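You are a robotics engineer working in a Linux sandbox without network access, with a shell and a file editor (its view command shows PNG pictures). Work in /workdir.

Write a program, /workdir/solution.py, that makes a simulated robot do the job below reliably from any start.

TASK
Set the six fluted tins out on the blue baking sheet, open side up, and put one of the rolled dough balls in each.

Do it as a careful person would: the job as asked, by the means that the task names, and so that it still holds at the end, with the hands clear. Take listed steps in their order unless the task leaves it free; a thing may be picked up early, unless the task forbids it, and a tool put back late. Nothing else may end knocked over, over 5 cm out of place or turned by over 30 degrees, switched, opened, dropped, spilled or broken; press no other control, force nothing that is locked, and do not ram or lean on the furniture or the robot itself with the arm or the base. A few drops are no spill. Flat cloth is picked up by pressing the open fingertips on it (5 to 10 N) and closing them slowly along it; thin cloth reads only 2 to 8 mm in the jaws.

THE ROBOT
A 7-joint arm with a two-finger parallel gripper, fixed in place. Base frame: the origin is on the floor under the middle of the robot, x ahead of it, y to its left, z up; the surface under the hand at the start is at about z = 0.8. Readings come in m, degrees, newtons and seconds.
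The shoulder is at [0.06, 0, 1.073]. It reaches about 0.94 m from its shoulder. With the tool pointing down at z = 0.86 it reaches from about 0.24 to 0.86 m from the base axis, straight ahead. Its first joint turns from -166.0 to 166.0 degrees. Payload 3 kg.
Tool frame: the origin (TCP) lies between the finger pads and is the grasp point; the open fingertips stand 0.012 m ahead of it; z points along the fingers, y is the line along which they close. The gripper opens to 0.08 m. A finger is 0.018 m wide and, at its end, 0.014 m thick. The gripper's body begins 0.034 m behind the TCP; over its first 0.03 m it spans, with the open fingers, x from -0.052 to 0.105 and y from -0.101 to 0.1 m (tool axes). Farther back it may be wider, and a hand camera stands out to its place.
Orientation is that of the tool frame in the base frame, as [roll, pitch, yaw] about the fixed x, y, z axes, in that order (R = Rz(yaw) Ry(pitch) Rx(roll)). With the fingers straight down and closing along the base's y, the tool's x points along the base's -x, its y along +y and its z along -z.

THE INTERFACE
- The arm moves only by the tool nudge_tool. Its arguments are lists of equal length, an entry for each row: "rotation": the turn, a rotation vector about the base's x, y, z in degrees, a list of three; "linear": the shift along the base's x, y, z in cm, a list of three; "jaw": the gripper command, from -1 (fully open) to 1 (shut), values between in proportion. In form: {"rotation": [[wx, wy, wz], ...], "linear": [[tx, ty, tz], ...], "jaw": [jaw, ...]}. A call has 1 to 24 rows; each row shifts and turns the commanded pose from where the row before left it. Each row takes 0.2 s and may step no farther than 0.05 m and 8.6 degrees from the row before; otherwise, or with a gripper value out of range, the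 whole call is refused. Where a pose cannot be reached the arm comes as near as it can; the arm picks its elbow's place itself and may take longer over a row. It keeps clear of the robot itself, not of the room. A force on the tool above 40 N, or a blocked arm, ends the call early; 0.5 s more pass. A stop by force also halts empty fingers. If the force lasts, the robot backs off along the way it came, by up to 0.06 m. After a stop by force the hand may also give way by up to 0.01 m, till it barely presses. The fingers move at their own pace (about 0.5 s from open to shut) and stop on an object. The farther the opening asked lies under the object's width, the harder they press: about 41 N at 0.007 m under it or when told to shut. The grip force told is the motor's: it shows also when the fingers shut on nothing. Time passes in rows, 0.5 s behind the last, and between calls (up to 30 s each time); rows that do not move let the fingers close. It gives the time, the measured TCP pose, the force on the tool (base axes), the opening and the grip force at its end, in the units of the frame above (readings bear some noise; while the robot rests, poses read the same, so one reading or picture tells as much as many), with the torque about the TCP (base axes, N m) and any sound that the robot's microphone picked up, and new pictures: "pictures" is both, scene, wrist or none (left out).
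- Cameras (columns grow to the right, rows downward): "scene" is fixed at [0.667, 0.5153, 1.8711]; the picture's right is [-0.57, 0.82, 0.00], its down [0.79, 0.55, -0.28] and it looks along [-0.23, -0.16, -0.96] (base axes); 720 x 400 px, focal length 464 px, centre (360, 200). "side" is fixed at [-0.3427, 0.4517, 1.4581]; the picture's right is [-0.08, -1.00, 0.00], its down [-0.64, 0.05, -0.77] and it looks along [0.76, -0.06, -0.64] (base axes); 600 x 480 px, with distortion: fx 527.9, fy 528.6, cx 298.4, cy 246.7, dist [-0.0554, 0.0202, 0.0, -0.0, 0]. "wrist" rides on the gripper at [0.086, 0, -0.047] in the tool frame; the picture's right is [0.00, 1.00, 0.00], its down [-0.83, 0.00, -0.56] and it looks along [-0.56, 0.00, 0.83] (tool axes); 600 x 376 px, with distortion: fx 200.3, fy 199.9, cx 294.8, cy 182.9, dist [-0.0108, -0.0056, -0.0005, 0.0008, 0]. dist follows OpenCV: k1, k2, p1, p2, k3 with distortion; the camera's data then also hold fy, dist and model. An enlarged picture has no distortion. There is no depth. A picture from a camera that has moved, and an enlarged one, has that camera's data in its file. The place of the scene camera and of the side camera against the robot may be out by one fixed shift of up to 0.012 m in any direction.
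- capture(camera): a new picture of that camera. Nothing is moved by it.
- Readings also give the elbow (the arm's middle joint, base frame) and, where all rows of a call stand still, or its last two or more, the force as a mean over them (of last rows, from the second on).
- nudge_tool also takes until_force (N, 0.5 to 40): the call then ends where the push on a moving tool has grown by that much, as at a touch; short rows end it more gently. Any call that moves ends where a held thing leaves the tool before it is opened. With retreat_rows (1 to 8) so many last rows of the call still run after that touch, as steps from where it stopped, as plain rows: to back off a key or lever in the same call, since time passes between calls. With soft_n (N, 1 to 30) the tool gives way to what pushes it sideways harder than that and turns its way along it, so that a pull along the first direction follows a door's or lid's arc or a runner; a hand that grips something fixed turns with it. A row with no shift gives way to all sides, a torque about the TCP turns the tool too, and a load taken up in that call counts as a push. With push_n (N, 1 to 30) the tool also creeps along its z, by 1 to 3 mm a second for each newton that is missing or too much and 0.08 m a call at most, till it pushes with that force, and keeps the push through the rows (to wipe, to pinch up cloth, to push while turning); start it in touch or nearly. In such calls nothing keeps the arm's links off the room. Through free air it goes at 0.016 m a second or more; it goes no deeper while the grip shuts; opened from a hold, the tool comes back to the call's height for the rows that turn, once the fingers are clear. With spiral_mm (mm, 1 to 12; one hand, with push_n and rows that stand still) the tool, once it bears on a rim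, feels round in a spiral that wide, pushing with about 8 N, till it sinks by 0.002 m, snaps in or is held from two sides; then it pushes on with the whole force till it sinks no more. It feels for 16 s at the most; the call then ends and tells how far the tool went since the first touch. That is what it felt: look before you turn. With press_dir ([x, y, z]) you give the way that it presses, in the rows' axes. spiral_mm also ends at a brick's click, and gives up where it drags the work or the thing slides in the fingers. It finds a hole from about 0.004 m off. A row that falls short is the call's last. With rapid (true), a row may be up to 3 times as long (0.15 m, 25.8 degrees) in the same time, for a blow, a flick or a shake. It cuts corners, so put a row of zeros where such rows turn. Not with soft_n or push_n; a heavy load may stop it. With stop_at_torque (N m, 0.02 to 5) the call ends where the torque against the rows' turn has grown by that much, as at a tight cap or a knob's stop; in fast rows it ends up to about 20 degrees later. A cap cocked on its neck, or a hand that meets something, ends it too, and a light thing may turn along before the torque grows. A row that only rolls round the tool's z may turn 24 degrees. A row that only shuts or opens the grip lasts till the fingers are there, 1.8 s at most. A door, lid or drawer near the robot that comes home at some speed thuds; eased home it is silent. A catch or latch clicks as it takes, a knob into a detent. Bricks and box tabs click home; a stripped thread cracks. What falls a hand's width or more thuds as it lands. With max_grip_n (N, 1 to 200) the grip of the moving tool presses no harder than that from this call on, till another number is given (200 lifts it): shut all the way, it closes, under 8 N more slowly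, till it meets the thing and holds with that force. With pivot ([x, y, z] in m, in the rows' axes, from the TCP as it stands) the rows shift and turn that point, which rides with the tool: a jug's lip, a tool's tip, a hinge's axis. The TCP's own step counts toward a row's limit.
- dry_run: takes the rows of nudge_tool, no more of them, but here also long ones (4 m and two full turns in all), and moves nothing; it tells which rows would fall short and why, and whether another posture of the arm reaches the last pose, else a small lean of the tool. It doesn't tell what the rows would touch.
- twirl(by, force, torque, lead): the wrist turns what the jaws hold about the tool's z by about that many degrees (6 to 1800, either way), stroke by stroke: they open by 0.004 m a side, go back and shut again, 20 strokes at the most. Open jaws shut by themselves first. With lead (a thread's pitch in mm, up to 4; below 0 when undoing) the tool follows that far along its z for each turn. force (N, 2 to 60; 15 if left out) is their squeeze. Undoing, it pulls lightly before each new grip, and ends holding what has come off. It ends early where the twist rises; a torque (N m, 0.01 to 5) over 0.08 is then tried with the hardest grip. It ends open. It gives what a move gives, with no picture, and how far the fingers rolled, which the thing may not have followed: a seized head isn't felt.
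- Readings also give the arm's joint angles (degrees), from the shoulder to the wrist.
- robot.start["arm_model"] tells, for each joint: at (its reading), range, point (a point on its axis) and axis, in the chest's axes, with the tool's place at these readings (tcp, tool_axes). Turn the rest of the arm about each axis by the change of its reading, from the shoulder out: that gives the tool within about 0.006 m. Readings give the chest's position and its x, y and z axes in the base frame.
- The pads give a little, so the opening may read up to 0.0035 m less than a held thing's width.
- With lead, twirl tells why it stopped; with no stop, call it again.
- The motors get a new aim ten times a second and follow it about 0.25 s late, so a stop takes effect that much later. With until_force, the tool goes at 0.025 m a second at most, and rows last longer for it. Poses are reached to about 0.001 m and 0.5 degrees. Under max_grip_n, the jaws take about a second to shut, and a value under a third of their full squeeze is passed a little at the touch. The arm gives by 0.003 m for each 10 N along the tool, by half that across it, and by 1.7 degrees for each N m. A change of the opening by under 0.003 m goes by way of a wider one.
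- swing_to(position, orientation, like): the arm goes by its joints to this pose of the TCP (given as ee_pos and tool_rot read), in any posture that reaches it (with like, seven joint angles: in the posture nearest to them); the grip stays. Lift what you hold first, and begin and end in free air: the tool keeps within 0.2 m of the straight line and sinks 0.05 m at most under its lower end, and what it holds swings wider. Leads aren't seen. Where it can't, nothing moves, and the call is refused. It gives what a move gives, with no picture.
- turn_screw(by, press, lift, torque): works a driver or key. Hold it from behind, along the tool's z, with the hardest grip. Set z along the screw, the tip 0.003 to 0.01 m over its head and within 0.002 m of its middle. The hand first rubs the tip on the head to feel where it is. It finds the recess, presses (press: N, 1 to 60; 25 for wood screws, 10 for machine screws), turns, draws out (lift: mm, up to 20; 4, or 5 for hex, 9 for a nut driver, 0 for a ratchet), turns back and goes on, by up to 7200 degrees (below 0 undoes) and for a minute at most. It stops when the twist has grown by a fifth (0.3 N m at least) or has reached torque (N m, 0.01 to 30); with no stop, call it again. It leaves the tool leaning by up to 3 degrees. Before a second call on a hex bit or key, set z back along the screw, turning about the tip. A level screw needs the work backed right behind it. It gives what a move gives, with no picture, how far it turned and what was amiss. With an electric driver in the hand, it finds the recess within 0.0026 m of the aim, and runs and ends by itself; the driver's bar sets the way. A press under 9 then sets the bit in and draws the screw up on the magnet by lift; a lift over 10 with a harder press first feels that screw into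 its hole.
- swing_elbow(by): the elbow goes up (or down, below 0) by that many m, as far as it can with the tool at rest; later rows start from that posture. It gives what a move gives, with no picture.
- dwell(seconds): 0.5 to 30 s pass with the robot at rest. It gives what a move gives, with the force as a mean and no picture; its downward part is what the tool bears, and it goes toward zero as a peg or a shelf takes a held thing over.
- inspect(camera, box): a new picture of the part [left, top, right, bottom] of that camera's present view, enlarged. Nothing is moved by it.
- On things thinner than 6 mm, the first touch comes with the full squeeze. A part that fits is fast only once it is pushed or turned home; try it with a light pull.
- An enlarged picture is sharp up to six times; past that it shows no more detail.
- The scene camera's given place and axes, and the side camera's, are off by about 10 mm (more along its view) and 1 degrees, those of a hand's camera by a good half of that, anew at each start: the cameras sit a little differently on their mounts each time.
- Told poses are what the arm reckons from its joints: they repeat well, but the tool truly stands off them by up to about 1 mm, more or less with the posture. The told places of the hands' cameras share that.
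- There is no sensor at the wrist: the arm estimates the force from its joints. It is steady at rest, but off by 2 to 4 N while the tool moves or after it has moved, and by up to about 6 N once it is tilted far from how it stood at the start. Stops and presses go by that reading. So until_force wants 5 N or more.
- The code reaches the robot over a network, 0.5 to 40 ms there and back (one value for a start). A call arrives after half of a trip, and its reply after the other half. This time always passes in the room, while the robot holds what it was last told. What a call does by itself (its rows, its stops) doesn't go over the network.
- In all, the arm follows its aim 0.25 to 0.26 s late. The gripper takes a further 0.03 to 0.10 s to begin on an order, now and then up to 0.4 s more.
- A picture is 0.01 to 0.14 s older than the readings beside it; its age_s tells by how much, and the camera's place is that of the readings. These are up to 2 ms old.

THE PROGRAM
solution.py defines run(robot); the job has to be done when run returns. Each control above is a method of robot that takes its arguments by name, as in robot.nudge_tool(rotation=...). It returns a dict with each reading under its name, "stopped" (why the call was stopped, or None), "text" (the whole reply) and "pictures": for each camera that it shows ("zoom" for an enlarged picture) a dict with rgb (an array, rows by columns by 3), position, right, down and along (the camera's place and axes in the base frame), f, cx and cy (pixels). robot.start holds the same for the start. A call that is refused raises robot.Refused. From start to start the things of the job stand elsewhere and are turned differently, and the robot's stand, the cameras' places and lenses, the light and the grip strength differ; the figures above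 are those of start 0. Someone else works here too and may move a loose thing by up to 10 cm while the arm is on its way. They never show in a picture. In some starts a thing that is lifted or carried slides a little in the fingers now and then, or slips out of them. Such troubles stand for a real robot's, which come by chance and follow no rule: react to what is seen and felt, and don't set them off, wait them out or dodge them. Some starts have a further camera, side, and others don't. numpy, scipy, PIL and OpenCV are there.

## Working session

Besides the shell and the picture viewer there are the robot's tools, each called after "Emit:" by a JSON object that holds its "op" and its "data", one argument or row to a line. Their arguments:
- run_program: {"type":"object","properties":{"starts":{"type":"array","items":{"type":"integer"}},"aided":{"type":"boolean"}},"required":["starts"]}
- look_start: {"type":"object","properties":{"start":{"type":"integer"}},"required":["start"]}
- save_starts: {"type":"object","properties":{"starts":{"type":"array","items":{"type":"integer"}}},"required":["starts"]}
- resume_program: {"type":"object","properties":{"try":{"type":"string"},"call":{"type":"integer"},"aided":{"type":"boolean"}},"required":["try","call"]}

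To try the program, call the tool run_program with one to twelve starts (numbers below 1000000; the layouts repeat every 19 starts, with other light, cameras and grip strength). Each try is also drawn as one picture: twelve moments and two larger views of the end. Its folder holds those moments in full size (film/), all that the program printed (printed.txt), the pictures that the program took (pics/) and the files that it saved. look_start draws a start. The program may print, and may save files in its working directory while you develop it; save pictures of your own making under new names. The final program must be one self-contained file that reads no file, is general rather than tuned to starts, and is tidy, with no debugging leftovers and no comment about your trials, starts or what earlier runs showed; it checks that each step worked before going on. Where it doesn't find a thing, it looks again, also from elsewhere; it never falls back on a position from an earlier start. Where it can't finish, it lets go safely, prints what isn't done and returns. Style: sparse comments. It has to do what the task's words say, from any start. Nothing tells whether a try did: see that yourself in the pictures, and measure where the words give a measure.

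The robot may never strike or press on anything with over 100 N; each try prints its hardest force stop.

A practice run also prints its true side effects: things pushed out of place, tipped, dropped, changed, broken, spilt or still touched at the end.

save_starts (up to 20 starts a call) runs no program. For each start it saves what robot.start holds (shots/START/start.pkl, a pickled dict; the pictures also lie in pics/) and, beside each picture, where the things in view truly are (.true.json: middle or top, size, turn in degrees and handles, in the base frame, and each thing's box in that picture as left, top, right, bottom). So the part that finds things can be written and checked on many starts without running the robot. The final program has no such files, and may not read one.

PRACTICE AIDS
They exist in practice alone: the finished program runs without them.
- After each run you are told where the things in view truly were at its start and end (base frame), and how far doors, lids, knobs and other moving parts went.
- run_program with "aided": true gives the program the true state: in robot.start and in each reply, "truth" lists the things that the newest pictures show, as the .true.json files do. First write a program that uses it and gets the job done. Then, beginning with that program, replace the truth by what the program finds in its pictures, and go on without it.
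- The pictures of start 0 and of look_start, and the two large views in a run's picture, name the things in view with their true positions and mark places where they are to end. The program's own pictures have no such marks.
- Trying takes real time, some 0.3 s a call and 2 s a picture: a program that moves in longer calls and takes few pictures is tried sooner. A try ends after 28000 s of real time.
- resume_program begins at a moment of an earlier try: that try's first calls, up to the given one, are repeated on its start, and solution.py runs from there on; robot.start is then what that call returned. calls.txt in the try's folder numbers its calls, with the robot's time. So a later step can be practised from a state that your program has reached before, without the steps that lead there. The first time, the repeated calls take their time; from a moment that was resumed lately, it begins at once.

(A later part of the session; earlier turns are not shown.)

```bash
cd /workdir && ls && cat mk.sh && wc -l src/* && cat src/p3_job.py
```

```text
base.py
colstat.py
core.py
ed.py
endm.py
h2.py
mk.sh
mont.py
moved.py
odd.py
pics
replay.py
runs
sh.py
sh2.py
shots
solution.py
sq.py
src
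start0
t1.py
t2.py
t3.py
t4.py
tmp
v1.py
v2.py
#!/bin/bash
cd /workdir
cat src/p1_vision.py src/p2_motion.py src/p3_job.py > core.py
if [ "$1" = final ]; then cp core.py solution.py; else cat core.py src/dev.py > solution.py; fi
python3 -c "import solution"
   62 src/dev.py
   64 src/exp1.py
   14 src/exp2.py
   24 src/faults.py
  416 src/p1_vision.py
  148 src/p2_motion.py
  561 src/p3_job.py
 1289 total


# ---------------------------------------------------------------- the job

TIN_OPENING, TIN_GRIP_N = 0.077, 15
BALL_PLAY, BALL_GRIP_N = 0.008, 1
MAX_STRETCH = 0.712


def shortfall(value, wanted):
    return np.maximum(wanted - value, 0)


def viewpoint(target, turn, tilt, height):
    """A reachable pose that has the target in the middle of the picture's free part."""
    yaw = azimuth(target) + turn
    camera = at_height(target, TABLE + height) - heading(yaw) * height * np.tan(np.radians(tilt + 17))
    pose = Pose(camera, yaw, tilt)
    pose = replace(pose, position=camera - pose.axes @ CAMERA_ON_TOOL)
    outward = heading(azimuth(pose.position))
    while pose.stretch > 0.68 and apart(pose.position, SHOULDER) > 0.4:
        pose = replace(pose, position=pose.position - 0.01 * outward)
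    while apart(pose.position, SHOULDER) < 0.36:
        pose = replace(pose, position=pose.position + 0.01 * outward)
    return pose


def hover(pose):
    """The pose above from which the hand camera has a good view of the grasp point."""
    camera = pose.axes @ CAMERA_ON_TOOL
    return pose.at(pose.position[2] + max(0.068, np.hypot(*camera[:2]) / np.tan(np.radians(38)) - camera[2]))


def batch(things, kind):
    """The largest group of a kind that lies together; a lump of dough on its own is not in it."""
    things = [t for t in things if t.kind == kind]
    if len(things) < 2:
        return things
    groups = fclusterdata([t.centre[:2] for t in things], 0.125 if kind == "ball" else 0.3, "distance")
    return [t for t, group in zip(things, groups) if group == np.bincount(groups).argmax()]


def shows_dough(view, thing):
    return view.share("ball", rings(thing.centre + 0.006 * UP, [0.005, 0.012])) > 0.7


def middle(things):
    return np.mean([t.centre for t in things], 0)


class Job:
    def __init__(self, robot):
        self.arm = Arm(robot)
        self.things = []
        self.sheet = self.relief = None
        self.grey, self.mount = None, np.zeros(6)
        self.supply = []
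        self.balls_taken = 0
        self.failures = []
        self.held = self.grasp = None

    def of_kind(self, kind):
        return [t for t in self.things if t.kind == kind]

    # ---- finding things

    def overview(self):
        """Rough places from the fixed camera, with the arm moved aside where it hides them."""
        start = self.arm.pose
        pictures = [self.arm.picture("scene")]
        for swing in (35, -35, 70, -70, None):
            views = [View(p, grey_point(pictures)) for p in pictures]
            sheet = Sheet.find(views)
            things = merge([t for view in views for t in sightings(view)])
            tins = batch([t for t in things if sheet and apart(t.centre, sheet.centre) < 0.6], "tin")
            balls = batch(things, "ball")
            if len(tins) >= (5 if len(pictures) == 1 else 3) and len(balls) >= TINS:
                break
            if swing is None:
                if not (tins and balls):
                    raise Stuck("the sheet, the tins and the dough balls were not all found")
                break
            way = np.clip(azimuth(start.position) + swing, -80, 80)
            self.arm.move(Pose(at_height(SHOULDER + 0.42 * heading(way), TABLE + 0.32), way), pictures="scene")
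            pictures.append(self.arm.picture("scene"))
        return pictures, sheet, tins, balls

    def survey(self):
        scene_pictures, sheet, tins, balls = self.overview()
        tins_at = middle(tins)
        balls_at = middle(sorted(balls, key=lambda b: apart(b.centre, tins_at))[:10])
        stops = [(sheet.centre, 0, -15, 0.34), (sheet.centre, -90, -5, 0.30), (tins_at, -90, -15, 0.30),
                 ((tins_at + balls_at) / 2, 0, 0, 0.28), (balls_at, 90, -15, 0.30),
                 ((2 * tins_at + balls_at) / 3, 180, -20, 0.28), ((2 * tins_at + sheet.centre) / 3, 90, -10, 0.27)]
        pictures = []
        for number, stop in enumerate(stops):
            self.arm.keep_elbow_up()
            self.arm.move(viewpoint(*stop), pictures="both" if number == 4 else "wrist")
            pictures.append(self.arm.picture("wrist"))
            if number == 4:
                scene_pictures.append(self.arm.picture("scene"))
        self.grey = grey_point(pictures)
        views = [View(p, self.grey, 0) for p in pictures]
        seen = [sightings(view) for view in views]
        repeated = [t for t in merge(sum(seen, [])) if len(t.outlines) > 1]
        self.mount = calibrate(views, batch(repeated, "tin") + batch(repeated, "ball"), 0.004, 0.007, refit=True)
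        for view, found in zip(views, seen):
            for thing in found:
                thing.fit()
            self.take_in(view, found)
        self.sheet = Sheet.find(views)
        if self.sheet is None:
            raise Stuck("the hand camera does not show the baking sheet")
        shift = self.sheet.centre - sheet.centre
        for tin in tins:
            if len(batch(self.things, "tin")) < TINS and not self.nearest("tin", tin.centre + shift, 0.04):
                views.append(self.look_at(tin.centre + shift))
        self.supply = batch(self.things, "ball")
        self.things = batch(self.things, "tin") + self.supply
        self.relief = Relief(views + self.aligned(scene_pictures, shift), self.things)
        self.things = [t for t in self.things if self.relief.inset_at(t.centre) > 0.01]

    def aligned(self, pictures, shift):
        """The fixed camera's views, brought into line with what the hand camera has found."""
        grey = grey_point(pictures)
        views = [View(p, grey) for p in pictures]
        pairs = [(self.nearest(t.kind, t.centre + shift, 0.03), t) for view in views for t in sightings(view)]
        things = [replace(known, outlines=t.outlines) for known, t in pairs if known]
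        calibrate(views, things, 0.015, 0.025, refit=False)
        return views if len(things) >= 8 else []

    def nearest(self, kind, point, within):
        near = [t for t in self.of_kind(kind) if apart(t.centre, point) < within]
        return min(near, key=lambda t: apart(t.centre, point), default=None)

    def take_in(self, view, found):
        """Brings the known things up to date with a view and with what was found in it."""
        for thing in list(self.things):
            if view.slant(thing.centre) > 55:
                continue
            if view.share("ground", rings(thing.centre, [0.005, 0.012])) > 0.7:
                self.things.remove(thing)
            elif thing.kind == "tin" and self.relief and view.slant(thing.centre) < 42 and shows_dough(view, thing):
                thing.filled = True
        for new in found:
            tin = self.nearest("tin", new.centre, 0.03)
            if new.kind == "ball" and tin and tin.filled:
                continue
            known = self.nearest(new.kind, new.centre, 0.035)
            if known is None:
                if self.relief is None or self.relief.is_free(new.centre):
                    self.things.append(new)
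                continue
            agrees = np.median(np.abs(known.misfit(*new.outlines[0]))) < 1.3 * view.scatter(known.centre)
            if not agrees:
                known.outlines = []
                known.unpack(new.pack())
            known.outlines = known.outlines[-5:] + new.outlines
            known.filled = new.filled
            known.fit()

    def wrist_view(self):
        return View(self.arm.picture("wrist"), self.grey, 0 if self.held else self.arm.reading["width"], self.mount)

    def observe(self):
        view = self.wrist_view()
        self.take_in(view, sightings(view, dented=self.lost))
        return view

    def look_at(self, point, height=0.25, turn=None, tilt=-12):
        if turn is None:
            turn = np.clip(self.arm.pose.yaw - azimuth(point), -90, 180) if apart(point, SHOULDER) < 0.72 else 150
        self.travel(viewpoint(point, turn, tilt, height))
        return self.observe()

    def measure_sheet(self):
        """Looks down on the whole sheet and finds anew where it lies and what is on it."""
        for turn in (-70, 70, 0):
            view = self.look_at(self.sheet.centre, 0.36, turn)
            sheet = Sheet.find([view])
            if sheet and np.abs(sheet.half - self.sheet.half).max() < 0.012:
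                self.sheet = sheet
                break
            if sheet:
                self.sheet = replace(self.sheet, centre=sheet.centre)
        self.things = [t for t in self.things if not t.filled or shows_dough(view, t)]
        for tin in find_round(view, "tin", 0.001, -view.score["sheet"], 35):
            if shows_dough(view, tin) and abs(tin.centre[2] - NOMINAL_Z["tin"]) < 0.012:
                self.things = [t for t in self.things if apart(t.centre, tin.centre) > 0.03]
                self.things.append(replace(tin, filled=True, normal=UP))

    def look_round(self, thing):
        """Looks at a thing from two more sides, to learn how much room there really is beside it."""
        self.failures.append(thing.centre)
        for turn in ((-90, 90), (0, 180))[self.setbacks(thing.centre) % 2]:
            self.relief.refine([self.look_at(thing.centre, 0.2, turn, -25)], self.things)

    def search(self, places, done):
        for place in places:
            if done():
                break
            self.look_at(place)

    # ---- planning

    def clearance(self, points, skip=None):
        room = self.relief.read(self.relief.field, points)
        low, high = points.reshape(-1, 3).min(0) - 0.06, points.reshape(-1, 3).max(0) + 0.06
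        for thing in self.things:
            if thing is not skip and (thing.centre > low).all() and (thing.centre < high).all():
                room = np.minimum(room, thing.distance(points))
        return room.min(-1)

    def best_pose(self, point, tilts, opening, skip, cost):
        """The cheapest pose at the point that the arm reaches and that leaves room round the hand.

        The hand stays higher where a fingertip would meet the board or the sheet's rim. Gives (cost, pose).
        """
        poses = [Pose(point, yaw, tilt) for tilt in tilts for yaw in yaws_at(point)]
        poses = [p for p in poses if max(p.stretch, hover(p).stretch) < MAX_STRETCH]
        if not poses:
            return np.inf, None
        tips = np.array([p.place(fingers(opening)) for p in poses])
        body = np.array([p.place(BODY) for p in poses])
        rise = shortfall(tips[..., 2], self.relief.read(self.relief.floor, tips) + 0.002).max(1)
        tip_room = self.clearance(tips + rise[:, None, None] * UP, skip)
        body_room = np.minimum(self.clearance(body + rise[:, None, None] * UP, skip),
                               body[..., 2].min(1) + rise - TABLE - 0.009)
        costs = (np.array([cost(p) + (shortfall(0.69, p.stretch) / 0.015) ** 2 for p in poses]) + (rise / 0.003) ** 2
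                 + (shortfall(tip_room, 0.009) / 0.004) ** 2 + (shortfall(body_room, 0.02) / 0.008) ** 2)
        # Heights err on the tall side, so after setbacks a guarded try with less room is allowed.
        costs[(tip_room < -0.002) | (body_room < 0.002 - 0.003 * min(self.setbacks(point), 3))] = np.inf
        best = costs.argmin()
        return (costs[best], poses[best].at(point[2] + rise[best])) if np.isfinite(costs[best]) else (np.inf, None)

    def tin_grasp(self, tin, yaw):
        def cost(pose):
            roll = np.degrees(np.arcsin(tin.normal @ heading(pose.yaw + 90)))
            return ((roll / 6) ** 2 + (pose.tilt / 25) ** 2 + (self.askew(tin, pose) / 20) ** 2
                    + abs(pose.yaw - yaw) / 120)
        tilts = np.arange(-35, 26, 5.0)
        deep = self.best_pose(tin.centre - 0.004 * UP, tilts, TIN_OPENING, tin, cost)
        if deep[0] < 5:
            return deep
        shallow = self.best_pose(tin.centre + 0.002 * UP, tilts, TIN_OPENING, tin, lambda p: cost(p) + 2)
        return min(deep, shallow, key=lambda plan: plan[0])

    @staticmethod
    def askew(tin, pose):
        """The tool's tilt at which the tin, grasped in this pose, would be level."""
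        return pose.tilt + np.degrees(np.arctan2(tin.normal @ heading(pose.yaw), tin.normal[2]))

    def tin_drop(self, slot, level_tilt, yaw):
        tilts = np.unique(np.clip(level_tilt + np.array([0, -8, 8, -16, 16]), -30, 20))
        return self.best_pose(slot, tilts, TIN_OPENING, None,
                              lambda p: ((p.tilt - level_tilt) / 6) ** 2 + abs(p.yaw - yaw) / 400)

    def ball_grasp(self, ball, yaw, weight=1 / 120):
        """A ball that is dented from an earlier grip is taken across its length, which rounds it again."""
        dented = ball not in self.supply
        return self.best_pose(at_height(ball.centre, TABLE + 0.016), (0, -10, -20), self.ball_opening(ball), ball,
                              lambda p: (p.tilt / 6) ** 2 + abs(p.yaw - yaw) * weight
                              + dented * (ball.radius - ball.width(p.yaw) / 2) / 0.002)

    @staticmethod
    def ball_opening(ball):
        return min(max(ball.width(yaw) for yaw in range(0, 180, 30)) + BALL_PLAY, 0.08)

    def ball_drop(self, tin, tilt, yaw):
        return self.best_pose(at_height(tin.centre, NOMINAL_Z["tin"] + FINGERTIP + 0.003), (0, -10, -20), 0.07, tin,
                              lambda p: ((p.tilt - tilt / 2) / 10) ** 2 + abs(p.yaw - yaw) / 400)

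    def detour(self, start, end):
        """The bend that keeps a carried thing over bare ground, in case it slips."""
        bends = [(bow, wave) for bow in np.linspace(-0.16, 0.16, 17) for wave in np.linspace(-0.08, 0.08, 9)]
        ways = np.array([[p.position for p in [start] + curve(start, end, *bend, step=0.02)] for bend in bends])
        below = at_height(ways, TABLE + 0.02)
        room = np.minimum(self.clearance(below[:, :, None]), self.relief.read(self.relief.inset, below) - 0.05)
        risk = 1 + 8 * np.minimum(shortfall(room, 0.05) / 0.04, 1) ** 2
        costs = (np.linalg.norm(np.diff(ways, axis=1), axis=-1) * risk[:, 1:]).sum(1)
        for k in np.argsort(costs):
            if all(0.35 < p.stretch < 0.69 for p in curve(start, end, *bends[k])[1:-2]):
                return bends[k]
        return 0, 0

    def travel(self, goal):
        """Goes to the pose by the lowest way that is clear, and takes a picture there."""
        self.arm.keep_elbow_up(loaded=bool(self.held))
        here = self.arm.pose
        points, bend = np.vstack([BODY, fingers(0.08)]), (0, 0)
        if self.held:
            points = np.vstack([points, rings(0.024 * UP, [0, 0.015, 0.03])[::4].reshape(-1, 3)])
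            bend = self.detour(here, goal)
        lowest = min(here.position[2], goal.position[2])
        for z in np.arange(lowest, max(lowest, TABLE + 0.2) + 0.011, 0.01):
            start, end = here.at(max(z, here.position[2])), goal.at(max(z, goal.position[2]))
            way = np.array([p.place(points) for p in [start] + curve(start, end, *bend, step=0.015)])
            if z > TABLE + 0.19 or self.relief and self.clearance(way).min() > 0.011:
                break
        goals = [start] * bool(start.position[2] > here.position[2] + 0.002) + curve(start, end, *bend)
        goals += [goal] * bool(end.position[2] > goal.position[2])
        return self.arm.move(*goals, pictures="wrist")

    def setbacks(self, point):
        return sum(apart(place, point) < 0.03 for place in self.failures)

    def descend(self, thing, grasp, guard):
        """Brings the open fingers round the thing, feeling its way over the last stretch."""
        arm = self.arm
        above = abs(grasp.yaw - arm.pose.yaw) < 12 and apart(grasp.position, arm.pose.position) < 0.015
        if above or self.travel(hover(grasp)):
            if arm.move(grasp.at(grasp.position[2] + guard)) and arm.lower(grasp, 7) < 0.005:
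                return True
            arm.move(hover(grasp))
        self.look_round(thing)
        return False

    def let_go(self, opening):
        """Opens the fingers, lifts them clear and looks at what lies below."""
        here = self.arm.pose
        self.arm.set_jaws(opening)
        self.held = None
        self.arm.move(here.at(max(here.position[2], hover(here.at(TABLE + 0.032)).position[2])), step=0.025,
                      pictures="wrist")
        self.observe()

    def put_back(self):
        """Lowers what is in the hand to where it was taken from."""
        self.travel(hover(self.grasp))
        self.arm.lower(self.grasp.at(self.grasp.position[2] + 0.002), 5)

    def take_up(self, thing, grasp):
        self.things.remove(thing)
        self.held, self.grasp = thing, grasp

    # ---- tins

    def in_place(self, tin):
        near_slot = min(apart(tin.centre, slot) for slot in self.sheet.slots()) < 0.022
        return (tin.lean < 15 and self.sheet.margin(tin.centre) > TIN_RADIUS + 0.008
                and (near_slot or tin.filled or self.setbacks(tin.centre) > 1))

    def free_slot(self, source):
        """The free slot farthest from the source, so that nothing is carried over a placed tin."""
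        def room(slot):
            return min([apart(slot, t.centre) - t.radius for t in self.things] + [0.045])
        return max(self.sheet.slots(), key=lambda slot: 1000 * room(slot) + apart(slot, source))

    def holds_tin(self):
        return 0.04 < self.arm.reading["width"] < 0.068

    def sighted_well(self, tin, view):
        ways = np.array([unit(v.origin - tin.centre) for v, _ in tin.outlines])
        return tin.outlines[-1][0] is view and (ways @ ways.T).min() < np.cos(np.radians(15))

    def move_tin(self, tins):
        source = middle(tins)
        slot = self.free_slot(source)
        _, drop = self.tin_drop(slot, 0, self.arm.pose.yaw)
        yaw = drop.yaw if drop else self.arm.pose.yaw
        plans = [self.tin_grasp(tin, yaw) + (tin,) for tin in tins]
        _, grasp, tin = min(plans, key=lambda p: p[0] + 10 * self.setbacks(p[2].centre) + 15 * apart(p[2].centre, slot)
                            - 100 * (self.sheet.margin(p[2].centre) > 0))
        if grasp is None:
            self.look_round(tin)
            return
        self.arm.aim_jaws(TIN_OPENING)
        self.travel(hover(grasp))
        view = self.observe()
        if self.sheet.margin(tin.centre) > 0 and self.sheet.has_moved(view) and not self.setbacks(tin.centre):
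            self.failures.append(tin.centre)
            self.measure_sheet()
            return
        if tin not in self.things or not self.sighted_well(tin, view) and self.setbacks(tin.centre) < 2:
            self.failures.append(tin.centre)
            self.look_at(tin.centre, 0.22)
            return
        _, grasp = self.tin_grasp(tin, yaw)
        if grasp and self.descend(tin, grasp, 0.035):
            self.carry_tin(tin, grasp, source)

    def carry_tin(self, tin, grasp, source):
        arm = self.arm
        arm.set_jaws(0, TIN_GRIP_N)
        self.take_up(tin, grasp)
        level_tilt, depth = self.askew(tin, grasp), tin.centre[2] - arm.pose.position[2]
        if self.holds_tin():
            arm.move(grasp.at(grasp.position[2] + 0.036), step=0.02)
        drop = self.reach_slot(source, level_tilt, depth)
        if drop:
            arm.move(drop.at(drop.position[2] + 0.018))
            if self.holds_tin():
                arm.lower(drop.at(NOMINAL_Z["tin"] - depth - 0.003), 5)
        elif self.holds_tin():
            self.put_back()
        here = arm.pose.position
        self.let_go(TIN_OPENING)
        if not (drop and self.nearest("tin", here, 0.03)):
            self.failures.append(tin.centre)
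            self.search([here, (here + tin.centre) / 2, tin.centre], lambda: len(self.of_kind("tin")) >= TINS)

    def reach_slot(self, source, level_tilt, depth):
        """Carries the tin over a free slot; gives the pose for setting it down there, or None."""
        for _ in range(4):
            slot = self.free_slot(source)
            _, drop = self.tin_drop(slot - depth * UP, level_tilt, self.arm.pose.yaw)
            if drop is None or not self.holds_tin():
                break
            arrived = self.travel(drop.at(drop.position[2] + 0.042))
            if self.sheet.has_moved(self.observe()):
                self.measure_sheet()
            elif arrived and self.holds_tin() and apart(self.free_slot(source), slot) < 0.01:
                return drop
        return None

    # ---- dough

    def holds_ball(self):
        pose, view = self.arm.pose, self.wrist_view()
        towards = unit(pose.position - view.origin)
        across = pose.axes[:, 1]
        disc = pose.position + rings(np.zeros(3), [0.004, 0.008, 0.012])[..., :2] @ [across, np.cross(towards, across)]
        return self.arm.reading["width"] > 0.012 and (view.sample(view.score["ball"], disc)[0] > 0).mean() > 0.7

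    @property
    def lost(self):
        """Whether more balls have been taken up than lie in tins."""
        return self.balls_taken > sum(t.filled for t in self.things)

    def strays(self):
        """Where balls that left the fingers have come to lie; they are used first."""
        return [b for b in self.of_kind("ball") if self.lost and b not in self.supply]

    def ball_cost(self, ball):
        """Near, small balls well inside the table's edge come first."""
        return (12 * apart(ball.centre, self.sheet.centre) - 35 * self.relief.inset_at(ball.centre)
                + 100 * ball.radius + 8 * self.setbacks(ball.centre))

    def move_ball(self, tins):
        arm = self.arm
        source = middle(self.supply)
        tin = max(tins, key=lambda t: apart(t.centre, source))
        _, drop = self.ball_drop(tin, 0, arm.pose.yaw)
        if drop is None:
            raise Stuck("there is no room for the hand over a tin")
        strays = [b for b in self.strays() if self.setbacks(b.centre) < 4]
        balls = strays + sorted([b for b in self.supply if b in self.things], key=self.ball_cost)[:7]
        plans = [self.ball_grasp(ball, drop.yaw) + (ball,) for ball in balls]
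        plans = [p for p in plans if p[1]]
        if not plans:
            raise Stuck("no dough ball can be grasped")
        _, grasp, ball = min(plans, key=lambda p: p[0] + self.ball_cost(p[2]) - 100 * (p[2] in strays))
        arm.aim_jaws(0.08)
        self.travel(hover(grasp))
        view = self.observe()
        if ball not in self.things or ball.outlines[-1][0] is not view and self.setbacks(ball.centre) < 2:
            self.failures.append(ball.centre)
            self.look_at(ball.centre, 0.22)
            return
        _, checked = self.ball_grasp(ball, grasp.yaw, 1 / 5)
        if checked is None:
            self.look_round(ball)
            return
        arm.aim_jaws(self.ball_opening(ball))
        if self.descend(ball, checked, 0.042):
            self.carry_ball(ball, checked, tin)

    def carry_ball(self, ball, grasp, tin):
        arm = self.arm
        opening = arm.reading["width"] + 0.004
        # Dough creeps under any firmer grip, and it does not spring back against a fixed opening.
        arm.set_jaws(0, BALL_GRIP_N)
        arm.wait(0.7)
        self.take_up(ball, grasp)
        self.balls_taken += ball in self.supply
        if not arm.move(hover(grasp), step=0.02, pictures="wrist"):
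            arm.move(hover(grasp), step=0.02, pictures="wrist")
        drop = None
        if self.holds_ball() and not shows_dough(self.wrist_view(), ball):
            tin, drop = self.reach_tin(tin, grasp.tilt)
            if drop:
                arm.move(drop.at(drop.position[2] + 0.025))
                arm.lower(drop, 5)
            elif self.holds_ball():
                self.put_back()
        here = arm.pose.position
        self.let_go(opening)
        if not (drop and tin.filled):
            self.failures.append(ball.centre)
            self.search([here, (here + ball.centre) / 2, ball.centre], lambda: not self.lost or self.strays())

    def reach_tin(self, tin, tilt):
        """Carries the ball over this or another empty tin; gives that tin and the pose for letting go, or None."""
        for _ in range(4):
            _, drop = self.ball_drop(tin, tilt, self.arm.pose.yaw)
            if drop is None:
                break
            arrived = self.travel(drop.at(drop.position[2] + 0.05))
            self.observe()
            if not self.holds_ball():
                break
            if tin not in self.things or tin.filled:
                self.measure_sheet()
                if not self.empty_tins():
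                    break
                tin = min(self.empty_tins(), key=lambda t: apart(t.centre, self.arm.pose.position))
            elif arrived and apart(tin.centre, drop.position) < 0.015:
                return tin, replace(drop, position=at_height(tin.centre, drop.position[2]))
        return tin, None

    # ---- the whole

    def empty_tins(self):
        return [t for t in self.of_kind("tin") if self.in_place(t) and not t.filled]

    def finished(self):
        return sum(t.filled and self.in_place(t) for t in self.of_kind("tin")) >= TINS

    def work(self):
        self.survey()
        home = middle(self.of_kind("tin"))
        searches = 0
        for _ in range(45):
            tins = self.of_kind("tin")
            loose = [t for t in tins if not self.in_place(t) and self.setbacks(t.centre) < 5]
            if loose and len(tins) - len(loose) < TINS:
                self.move_tin(loose)
            elif len(tins) < TINS and searches < 2:
                searches += 1
                self.measure_sheet()
                self.search([home, middle(self.supply)] + list(rings(home, [0.2])[::8, 0]),
                            lambda: len(self.of_kind("tin")) >= TINS)
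            elif self.empty_tins():
                self.move_ball(self.empty_tins())
            else:
                self.measure_sheet()
                if self.finished() or searches >= 2 and not self.empty_tins():
                    return

    def withdraw(self):
        """Sets down what is still in the hand and lifts the open hand clear."""
        if self.held:
            self.put_back()
        self.arm.set_jaws(0.08)
        here = self.arm.pose
        self.arm.move(here.at(max(here.position[2], TABLE + 0.2)))

    def report(self):
        tins = [t for t in self.of_kind("tin") if self.sheet and self.in_place(t)]
        print(f"Not finished: {len(tins)} of {TINS} tins are on the sheet, {sum(t.filled for t in tins)} with a ball.")


def run(robot):
    job = Job(robot)
    try:
        job.work()
    except (Stuck, robot.Refused) as reason:
        print(f"Stopped: {reason}")
    job.withdraw()
    if not (job.sheet and job.finished()):
        job.report()
```

```bash
cd /workdir && cat src/p1_vision.py
```

```text
"""Sets six fluted tins out on the blue baking sheet and puts a rolled dough ball in each."""
from contextlib import suppress
from dataclasses import dataclass, field, replace

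import cv2
import numpy as np
from scipy import ndimage
from scipy.cluster.hierarchy import fclusterdata
from scipy.optimize import least_squares
from scipy.spatial.transform import Rotation

TINS = 6
TABLE = 0.80
SHEET_FLOOR = TABLE + 0.004
SHOULDER = np.array([0.06, 0.0, 1.073])
UP = np.array([0.0, 0.0, 1.0])
CAMERA_ON_TOOL = np.array([0.086, 0.0, -0.047])
FINGERTIP = 0.012

# Sizes as the outlines show them; a tin's place is the middle of its rim.
TIN_RADIUS, TIN_HEIGHT = 0.0317, 0.023
BALL_RADIUS, BALL_SQUAT = 0.027, 0.85
NOMINAL_Z = {"tin": SHEET_FLOOR + TIN_HEIGHT, "ball": TABLE + 0.0172}
NOMINAL_RADIUS = {"tin": TIN_RADIUS, "ball": BALL_RADIUS}
SPOKES = 48

CELL = 0.003
GRID = np.stack(np.meshgrid(np.arange(-0.35, 1.1, CELL), np.arange(-1.0, 1.05, CELL), indexing="ij"), -1)


def unit(v):
    return v / np.linalg.norm(v, axis=-1, keepdims=True)


def at_height(xy, z):
    xy = np.asarray(xy, float)[..., :2]
    return np.concatenate([xy, np.full(xy.shape[:-1] + (1,), z)], -1)


def apart(a, b):
    return float(np.hypot(a[0] - b[0], a[1] - b[1]))


def heading(degrees):
    a = np.radians(degrees)
    return np.stack([np.cos(a), np.sin(a), np.zeros_like(a)], -1)


def azimuth(point):
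    return float(np.degrees(np.arctan2(point[1] - SHOULDER[1], point[0] - SHOULDER[0])))


def rings(centre, radii):
    """Points on level circles, spokes by radii."""
    return centre + heading(np.arange(SPOKES) * 360 / SPOKES)[:, None] * np.asarray(radii)[:, None]


def largest_patch(mask):
    labels, count = ndimage.label(mask)
    return labels == 1 + np.bincount(labels.ravel())[1:].argmax() if count else mask


# ---------------------------------------------------------------- pictures

def log_chroma(rgb):
    image = cv2.GaussianBlur(rgb.astype(np.float32), (0, 0), 0.8) + 4
    return np.log(image[..., 0] / image[..., 1]), np.log(image[..., 2] / image[..., 1]), image


def grey_point(pictures):
    """A camera's colour cast: the chroma of the grey things in its pictures."""
    samples = []
    for picture in pictures:
        u, v, image = log_chroma(picture["rgb"])
        lit = (image.max(2) < 235) & (image.min(2) > 40)
        samples.append(np.c_[u[lit], v[lit]][::7])
    samples, grey = np.vstack(samples), np.array([0.03, -0.06])
    for radius in (0.16, 0.12, 0.08, 0.06):
        near = samples[np.linalg.norm(samples - grey, axis=1) < radius]
        if len(near) > 50:
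            grey = np.median(near, 0)
    return grey


class View:
    """A picture with its camera's geometry and with colour scores that are positive inside a class.

    For the hand camera, gap is the free opening between the fingers, which hide the picture's lower part.
    """

    def __init__(self, picture, grey, gap=None, mount=np.zeros(6)):
        self.told_origin = np.array(picture["position"], float)
        self.told_axes = Rotation.from_matrix([picture[k] for k in ("right", "down", "along")]).as_matrix()
        self.focal = np.array([picture["f"], picture.get("fy", picture["f"])], float)
        self.middle = np.array([picture["cx"], picture["cy"]], float)
        self.dist = np.array(picture.get("dist", np.zeros(5)), float)
        self.set_mount(mount)
        u, v, _ = log_chroma(picture["rgb"])
        u, v = u - np.float32(grey[0]), v - np.float32(grey[1])
        self.rows, self.columns = u.shape
        self.finger_row = self.rows if gap is None else self.rows * 0.62
        self.half_gap = 0 if gap is None else self.focal[0] * (gap / 2 - 0.008) / 0.102
        self.score = {
            "ball": np.minimum(-(u + v) - 0.075, 0.5 * (u - v) - 0.15),
            "tin": 0.18 - np.hypot(u, v),
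            "sheet": 0.5 * (v - u) - 0.11,
            "table": np.minimum(u - 0.2, np.maximum(u + v - 0.05, u - 0.45)),
            "board": np.minimum(0.12 - np.abs(u - 0.29), 0.055 - np.abs(u + v + 0.01)),
        }
        self.score["ground"] = np.maximum.reduce([self.score[k] for k in ("sheet", "table", "board")])

    def set_mount(self, mount):
        self.origin = self.told_origin + mount[:3] @ self.told_axes
        self.axes = Rotation.from_rotvec(mount[3:]).as_matrix() @ self.told_axes

    def pixels(self, points):
        local = (points - self.origin) @ self.axes.T
        depth = np.maximum(local[..., 2], 1e-4)
        x, y = np.clip(local[..., 0] / depth, -2, 2), np.clip(local[..., 1] / depth, -1.3, 1.3)
        k1, k2, p1, p2, k3 = self.dist
        rr = x * x + y * y
        radial = 1 + rr * (k1 + rr * (k2 + rr * k3))
        bent = np.stack([x * radial + 2 * p1 * x * y + p2 * (rr + 2 * x * x),
                         y * radial + 2 * p2 * x * y + p1 * (rr + 2 * y * y)], -1)
        return (bent * self.focal + self.middle).astype(np.float32)

    def sample(self, image, points):
        """The image's values at a 2-d array of points, and which of them are in view."""
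        pixels = self.pixels(points)
        column, row = pixels[..., 0], pixels[..., 1]
        seen = (column > 1) & (column < self.columns - 2) & (row > 1) & (row < self.rows - 2)
        seen &= (row < self.finger_row) | (np.abs(column - self.middle[0]) < self.half_gap)
        return cv2.remap(image, pixels, None, cv2.INTER_LINEAR, borderMode=cv2.BORDER_REPLICATE), seen

    def share(self, colour, points):
        """The share of the points that show this colour; nan if most are out of view."""
        score, seen = self.sample(self.score[colour], points)
        return float((score[seen] > 0).mean()) if seen.mean() > 0.5 else np.nan

    def slant(self, point):
        """How far from the vertical a point is seen, in degrees."""
        return float(np.degrees(np.arccos(unit(self.origin - point)[2])))

    def pixel_size(self, point):
        return np.linalg.norm(point - self.origin) / self.focal[0]

    def scatter(self, point):
        return 0.001 + 1.2 * self.pixel_size(point)


@dataclass(eq=False)
class Thing:
    """A tin or a ball, with the outlines (view, rays in the camera's axes) that it is fitted to."""
    kind: str
    centre: np.ndarray
    radius: float
    normal: np.ndarray = field(default_factory=UP.copy)
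    outlines: list = field(default_factory=list)
    filled: bool = False

    @property
    def lean(self):
        return float(np.degrees(np.arccos(self.normal[2])))

    def misfit(self, view, rays):
        """Distances in m from the model's outline to the rays."""
        rays, offset = rays @ view.axes, self.centre - view.origin
        radius = self.radius + 0.25 * view.pixel_size(self.centre)
        if self.kind == "ball":
            stretch = np.array([1, 1, 1 / BALL_SQUAT])
            return np.linalg.norm(np.cross(unit(rays * stretch), offset * stretch), axis=1) - radius
        hits = rays * (offset @ self.normal / np.minimum(rays @ self.normal, -0.05))[:, None]
        return np.linalg.norm(hits - offset, axis=1) - radius

    def residuals(self):
        """Misfits in units of their scatter, then the priors on height, size and lean."""
        parts = [self.misfit(view, rays) / view.scatter(self.centre) for view, rays in self.outlines]
        rise = self.centre[2] - NOMINAL_Z[self.kind]
        if self.kind == "ball":
            return np.concatenate(parts + [[rise / 0.001, (self.radius - BALL_RADIUS) / 0.006]])
        return np.concatenate(parts + [[rise / 0.005, (self.radius - TIN_RADIUS) / 0.0004], self.normal[:2] / 0.15])

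    def pack(self):
        values = np.r_[self.centre, self.radius]
        return np.r_[values, 0.03 * self.normal[:2] / self.normal[2]] if self.kind == "tin" else values

    def unpack(self, values):
        self.centre, self.radius = values[:3].copy(), float(values[3])
        if self.kind == "tin":
            self.normal = unit(np.r_[values[4:6] / 0.03, 1])

    def fit(self):
        def residuals(values):
            self.unpack(values)
            return self.residuals()
        self.unpack(least_squares(residuals, self.pack(), loss="soft_l1", f_scale=0.6, x_scale=0.01, max_nfev=25).x)

    def width(self, yaw):
        """A ball's width along the line on which the fingers close at this yaw."""
        view, rays = self.outlines[-1]
        ways, offset = rays @ view.axes, self.centre - view.origin
        edge = ways * (ways @ offset)[:, None] - offset
        facing = np.abs(unit(edge[:, :2]) @ heading(yaw + 90)[:2]) > 0.85
        return 2 * (self.radius + (self.misfit(view, rays)[facing].mean() if facing.any() else 0))

    def distance(self, points):
        """Signed distance of points from the thing, taken to reach down to the table."""
        across = np.hypot(points[..., 0] - self.centre[0], points[..., 1] - self.centre[1])
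        above = points[..., 2] - self.centre[2]
        if self.kind == "ball":
            return np.hypot(across, np.maximum(above, 0) / BALL_SQUAT) - self.radius
        top = (points - self.centre) @ self.normal - (0.02 if self.filled else 0)
        return np.maximum(across - TIN_RADIUS, top)


def trace(view, thing, score):
    """Rays, in the camera's axes, to where the score falls off along each spoke."""
    reach = np.arange(0.45, 1.85, 0.02) * NOMINAL_RADIUS[thing.kind]
    values, seen = view.sample(score, rings(thing.centre, reach))
    first = ndimage.minimum_filter1d(values < 0, 7, axis=1, origin=-3).argmax(1)
    beyond = np.arange(len(reach)) - first[:, None]
    window = (beyond > -6) & (beyond < (14 if thing.kind == "ball" else 5))
    fall = np.maximum(-np.gradient(values, axis=1), 0) ** 3 * window
    found = (first > 0) & (seen | (beyond > 4)).all(1) & (fall.sum(1) > 0)
    edge = fall[found] @ reach / fall[found].sum(1)
    points = thing.centre + rings(np.zeros(3), [1.0])[found, 0] * edge[:, None]
    return unit(points - view.origin) @ view.axes.T


def outline_at(view, kind, xy, score, slack):
    """The thing, round to within the slack, whose colour covers this place, or None."""
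    thing = Thing(kind, at_height(xy, NOMINAL_Z[kind]), NOMINAL_RADIUS[kind])
    for _ in range(2):
        rays = trace(view, thing, score)
        if len(rays) < 0.55 * SPOKES:
            return None
        thing.outlines = [(view, rays)]
        thing.fit()
    smallest, largest = (0.028, 0.035) if kind == "tin" else (0.019, 0.034)
    close = np.abs(thing.misfit(view, rays)) < slack + 0.7 * view.scatter(thing.centre)
    if close.sum() < 0.62 * SPOKES or not smallest < thing.radius < largest:
        return None
    if abs(thing.centre[2] - NOMINAL_Z[kind]) > 0.03:
        return None
    thing.outlines = [(view, rays[close])]
    return thing


def find_round(view, kind, slack, score=None, slant=52):
    """All tins or balls that the view shows from no farther off the vertical than slant."""
    score = view.score[kind] if score is None else score
    span = (view.origin[2] - TABLE) * np.tan(np.radians(slant)) + 0.06
    near = np.abs(GRID - view.origin[:2]) < span
    points = at_height(GRID[near[:, 0, 0]][:, near[0, :, 1]], NOMINAL_Z[kind])
    values, seen = view.sample(score, points)
    mask = (ndimage.gaussian_filter(np.clip(values, -0.08, 0.08), 0.8) > 0) & seen
    if kind == "ball":
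        holes, _ = ndimage.label(~mask)
        mask |= np.bincount(holes.ravel())[holes] < 60
    depth = ndimage.gaussian_filter(cv2.distanceTransform(mask.astype(np.uint8), cv2.DIST_L2, 5), 1.0) * CELL
    peaks = (depth == ndimage.maximum_filter(depth, 9)) & (depth > 0.012) & (depth < 0.04)
    things = []
    for point in points[peaks][np.argsort(-depth[peaks])]:
        if view.slant(point) < slant and all(apart(point, t.centre) > 0.03 for t in things):
            thing = outline_at(view, kind, point, score, slack)
            if thing and all(apart(thing.centre, t.centre) > 0.03 for t in things):
                things.append(thing)
    return things


def sightings(view, dented=False):
    return find_round(view, "tin", 0.001) + find_round(view, "ball", 0.008 if dented else 0.002)


def merge(seen):
    """Joins the sightings of each thing from several views."""
    things = []
    for new in sorted(seen, key=lambda t: t.outlines[0][0].slant(t.centre)):
        match = [t for t in things if t.kind == new.kind and apart(t.centre, new.centre) < 0.03]
        if match:
            match[0].outlines += new.outlines
        else:
            things.append(replace(new, outlines=list(new.outlines)))
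    return things


def calibrate(views, things, shift, turn, refit):
    """Finds how a camera truly sits, given how far it may be out: its views then agree with the things.

    With refit, the things are fitted along with it.
    """
    loose = things if refit else []
    ends = np.cumsum([6] + [len(t.pack()) for t in loose])

    def residuals(values):
        for view in views:
            view.set_mount(values[:6])
        for thing, start, end in zip(loose, ends, ends[1:]):
            thing.unpack(values[start:end])
        return np.concatenate([values[:6] / np.repeat([shift, turn], 3)] + [t.residuals() for t in things])

    rows = np.cumsum([6] + [len(t.residuals()) for t in things])
    pattern = np.zeros((rows[-1], ends[-1]), bool)
    pattern[:, :6] = True
    for k in range(len(loose)):
        pattern[rows[k]:rows[k + 1], ends[k]:ends[k + 1]] = True
    values = least_squares(residuals, np.concatenate([np.zeros(6)] + [t.pack() for t in loose]), loss="soft_l1",
                           f_scale=0.6, x_scale=0.01, jac_sparsity=pattern, max_nfev=30).x
    residuals(values)
    return values[:6]


@dataclass
class Sheet:
    centre: np.ndarray
    axes: np.ndarray
    half: np.ndarray

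    @classmethod
    def find(cls, views):
        """The rectangle round the largest blue patch; its first axis is the long one."""
        points = at_height(GRID, SHEET_FLOOR + 0.002)
        blue = np.zeros(GRID.shape[:2], bool)
        for view in views:
            score, seen = view.sample(view.score["sheet"], points)
            steep = np.linalg.norm(GRID - view.origin[:2], axis=-1) < 1.5 * (view.origin[2] - TABLE)
            blue |= (score > 0) & seen & steep
        patch = largest_patch(ndimage.binary_opening(blue, iterations=3))
        if patch.sum() * CELL ** 2 < 0.02:
            return None
        centre, size, angle = cv2.minAreaRect(GRID[patch].astype(np.float32))
        angle += 90 * (size[1] > size[0])
        return cls(at_height(centre, SHEET_FLOOR), heading(np.array([angle, angle + 90])), np.sort(size)[::-1] / 2)

    def slots(self):
        along, across = 0.6 * self.half[0], 0.41 * self.half[1]
        return [self.centre + np.array([i * along, j * across]) @ self.axes + TIN_HEIGHT * UP
                for i in (-1, 0, 1) for j in (-1, 1)]

    def margin(self, point):
        """How far a point lies inside the sheet's edge."""
        return float((self.half - np.abs(self.axes @ (point - self.centre))).min())

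    def has_moved(self, view):
        steps = np.linspace(-1, 1, 25)[:, None]
        border = np.vstack([steps * way + side * way[::-1] for way in np.eye(2) for side in (-1, 1)])[None]
        inner, seen_inner = view.sample(view.score["table"], self.centre + border * (self.half - 0.016) @ self.axes)
        outer, seen_outer = view.sample(view.score["sheet"], self.centre + border * (self.half + 0.016) @ self.axes)
        return ((inner > 0) & seen_inner).sum() + ((outer > 0) & seen_outer).sum() > 10


class Relief:
    """The fixed things on the table: whatever space no view has looked through down to the table."""
    STEP = 2 * CELL
    PLACES = GRID[::2, ::2]
    LEVELS = TABLE + np.arange(0.002, 0.2, STEP)
    CARVED = LEVELS[(LEVELS > TABLE + 0.012) & (LEVELS < TABLE + 0.14)]

    def __init__(self, views, things):
        self.corner = np.r_[self.PLACES[0, 0], self.LEVELS[0]]
        self.solid = np.ones(self.PLACES.shape[:2] + self.CARVED.shape, bool)
        self.bare, self.raised = np.zeros((2,) + self.PLACES.shape[:2])
        self.refine(views, things)

    def refine(self, views, things):
        for view in views:
            self.carve(view, self.cover(view, things))
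        known = self.bare + self.raised > 0
        top = np.zeros(known.shape, np.uint8)
        corners = np.argwhere(largest_patch(ndimage.binary_opening(known, iterations=2)))
        cv2.fillConvexPoly(top, cv2.convexHull(corners[:, ::-1].astype(np.int32)), 1)
        self.inset = ndimage.distance_transform_edt(top) * self.STEP
        solid = self.solid.copy()
        standing = ndimage.binary_opening(solid[..., :4].any(-1) & (self.inset > 0.03), np.ones((2, 2)))
        solid[..., 4:] = np.logical_and.accumulate(solid[..., 3:], -1)[..., 1:]
        self.heights = np.where(standing, (solid * self.CARVED).max(-1) + self.STEP / 2, 0)
        inside = self.LEVELS < self.heights[..., None]
        self.field = (ndimage.distance_transform_edt(~inside) - ndimage.distance_transform_edt(inside)) * self.STEP
        self.field -= np.sign(self.field) * self.STEP / 2
        nearest = tuple(ndimage.distance_transform_edt(~known, return_distances=False, return_indices=True))
        self.floor = TABLE + 0.009 * ndimage.binary_opening((self.raised > self.bare)[nearest], iterations=2)

    def carve(self, view, covered):
        clear = (cv2.GaussianBlur(view.score["ground"], (0, 0), 1.0) > 0) | covered
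        clear = cv2.erode(clear.astype(np.float32), np.ones((3, 3)))
        for k, z in enumerate(self.CARVED):
            values, seen = view.sample(clear, at_height(self.PLACES, z))
            self.solid[..., k] &= ~(seen & (values > 0.9))
        for votes, colour, rise in ((self.bare, "table", 0), (self.raised, "board", 0.008),
                                    (self.raised, "sheet", 0.008)):
            points = at_height(self.PLACES, TABLE + rise)
            values, seen = view.sample(view.score[colour] - covered, points)
            votes += (seen & (values > 0)) / np.linalg.norm(points - view.origin, axis=-1) ** 2

    @staticmethod
    def cover(view, things):
        """The pixels that the tins and balls take up."""
        covered = np.zeros((view.rows, view.columns), np.uint8)
        for thing in things:
            layers = ((0.003, 1.1), (-TIN_HEIGHT, 0.85)) if thing.kind == "tin" else (
                (-0.015, 0.95), (0, 1.14), (0.013, 1.0), (0.025, 0.55))
            hull = view.pixels(np.vstack([rings(thing.centre + z * UP, [r * thing.radius])[:, 0] for z, r in layers]))
            if (thing.centre - view.origin) @ view.axes[2] > 0.08:
                cv2.fillConvexPoly(covered, cv2.convexHull(hull.round().astype(np.int32)), 1)
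        return covered > 0

    def read(self, table, points):
        index = (points - self.corner)[..., :table.ndim] / self.STEP
        return ndimage.map_coordinates(table, np.moveaxis(index, -1, 0), order=1, mode="nearest")

    def inset_at(self, point):
        """How far a point lies inside the table's edge."""
        return float(self.read(self.inset, point[None])[0])

    def is_free(self, point):
        return self.inset_at(point) > 0.01 and self.read(self.field, point[None])[0] > 0.004
```

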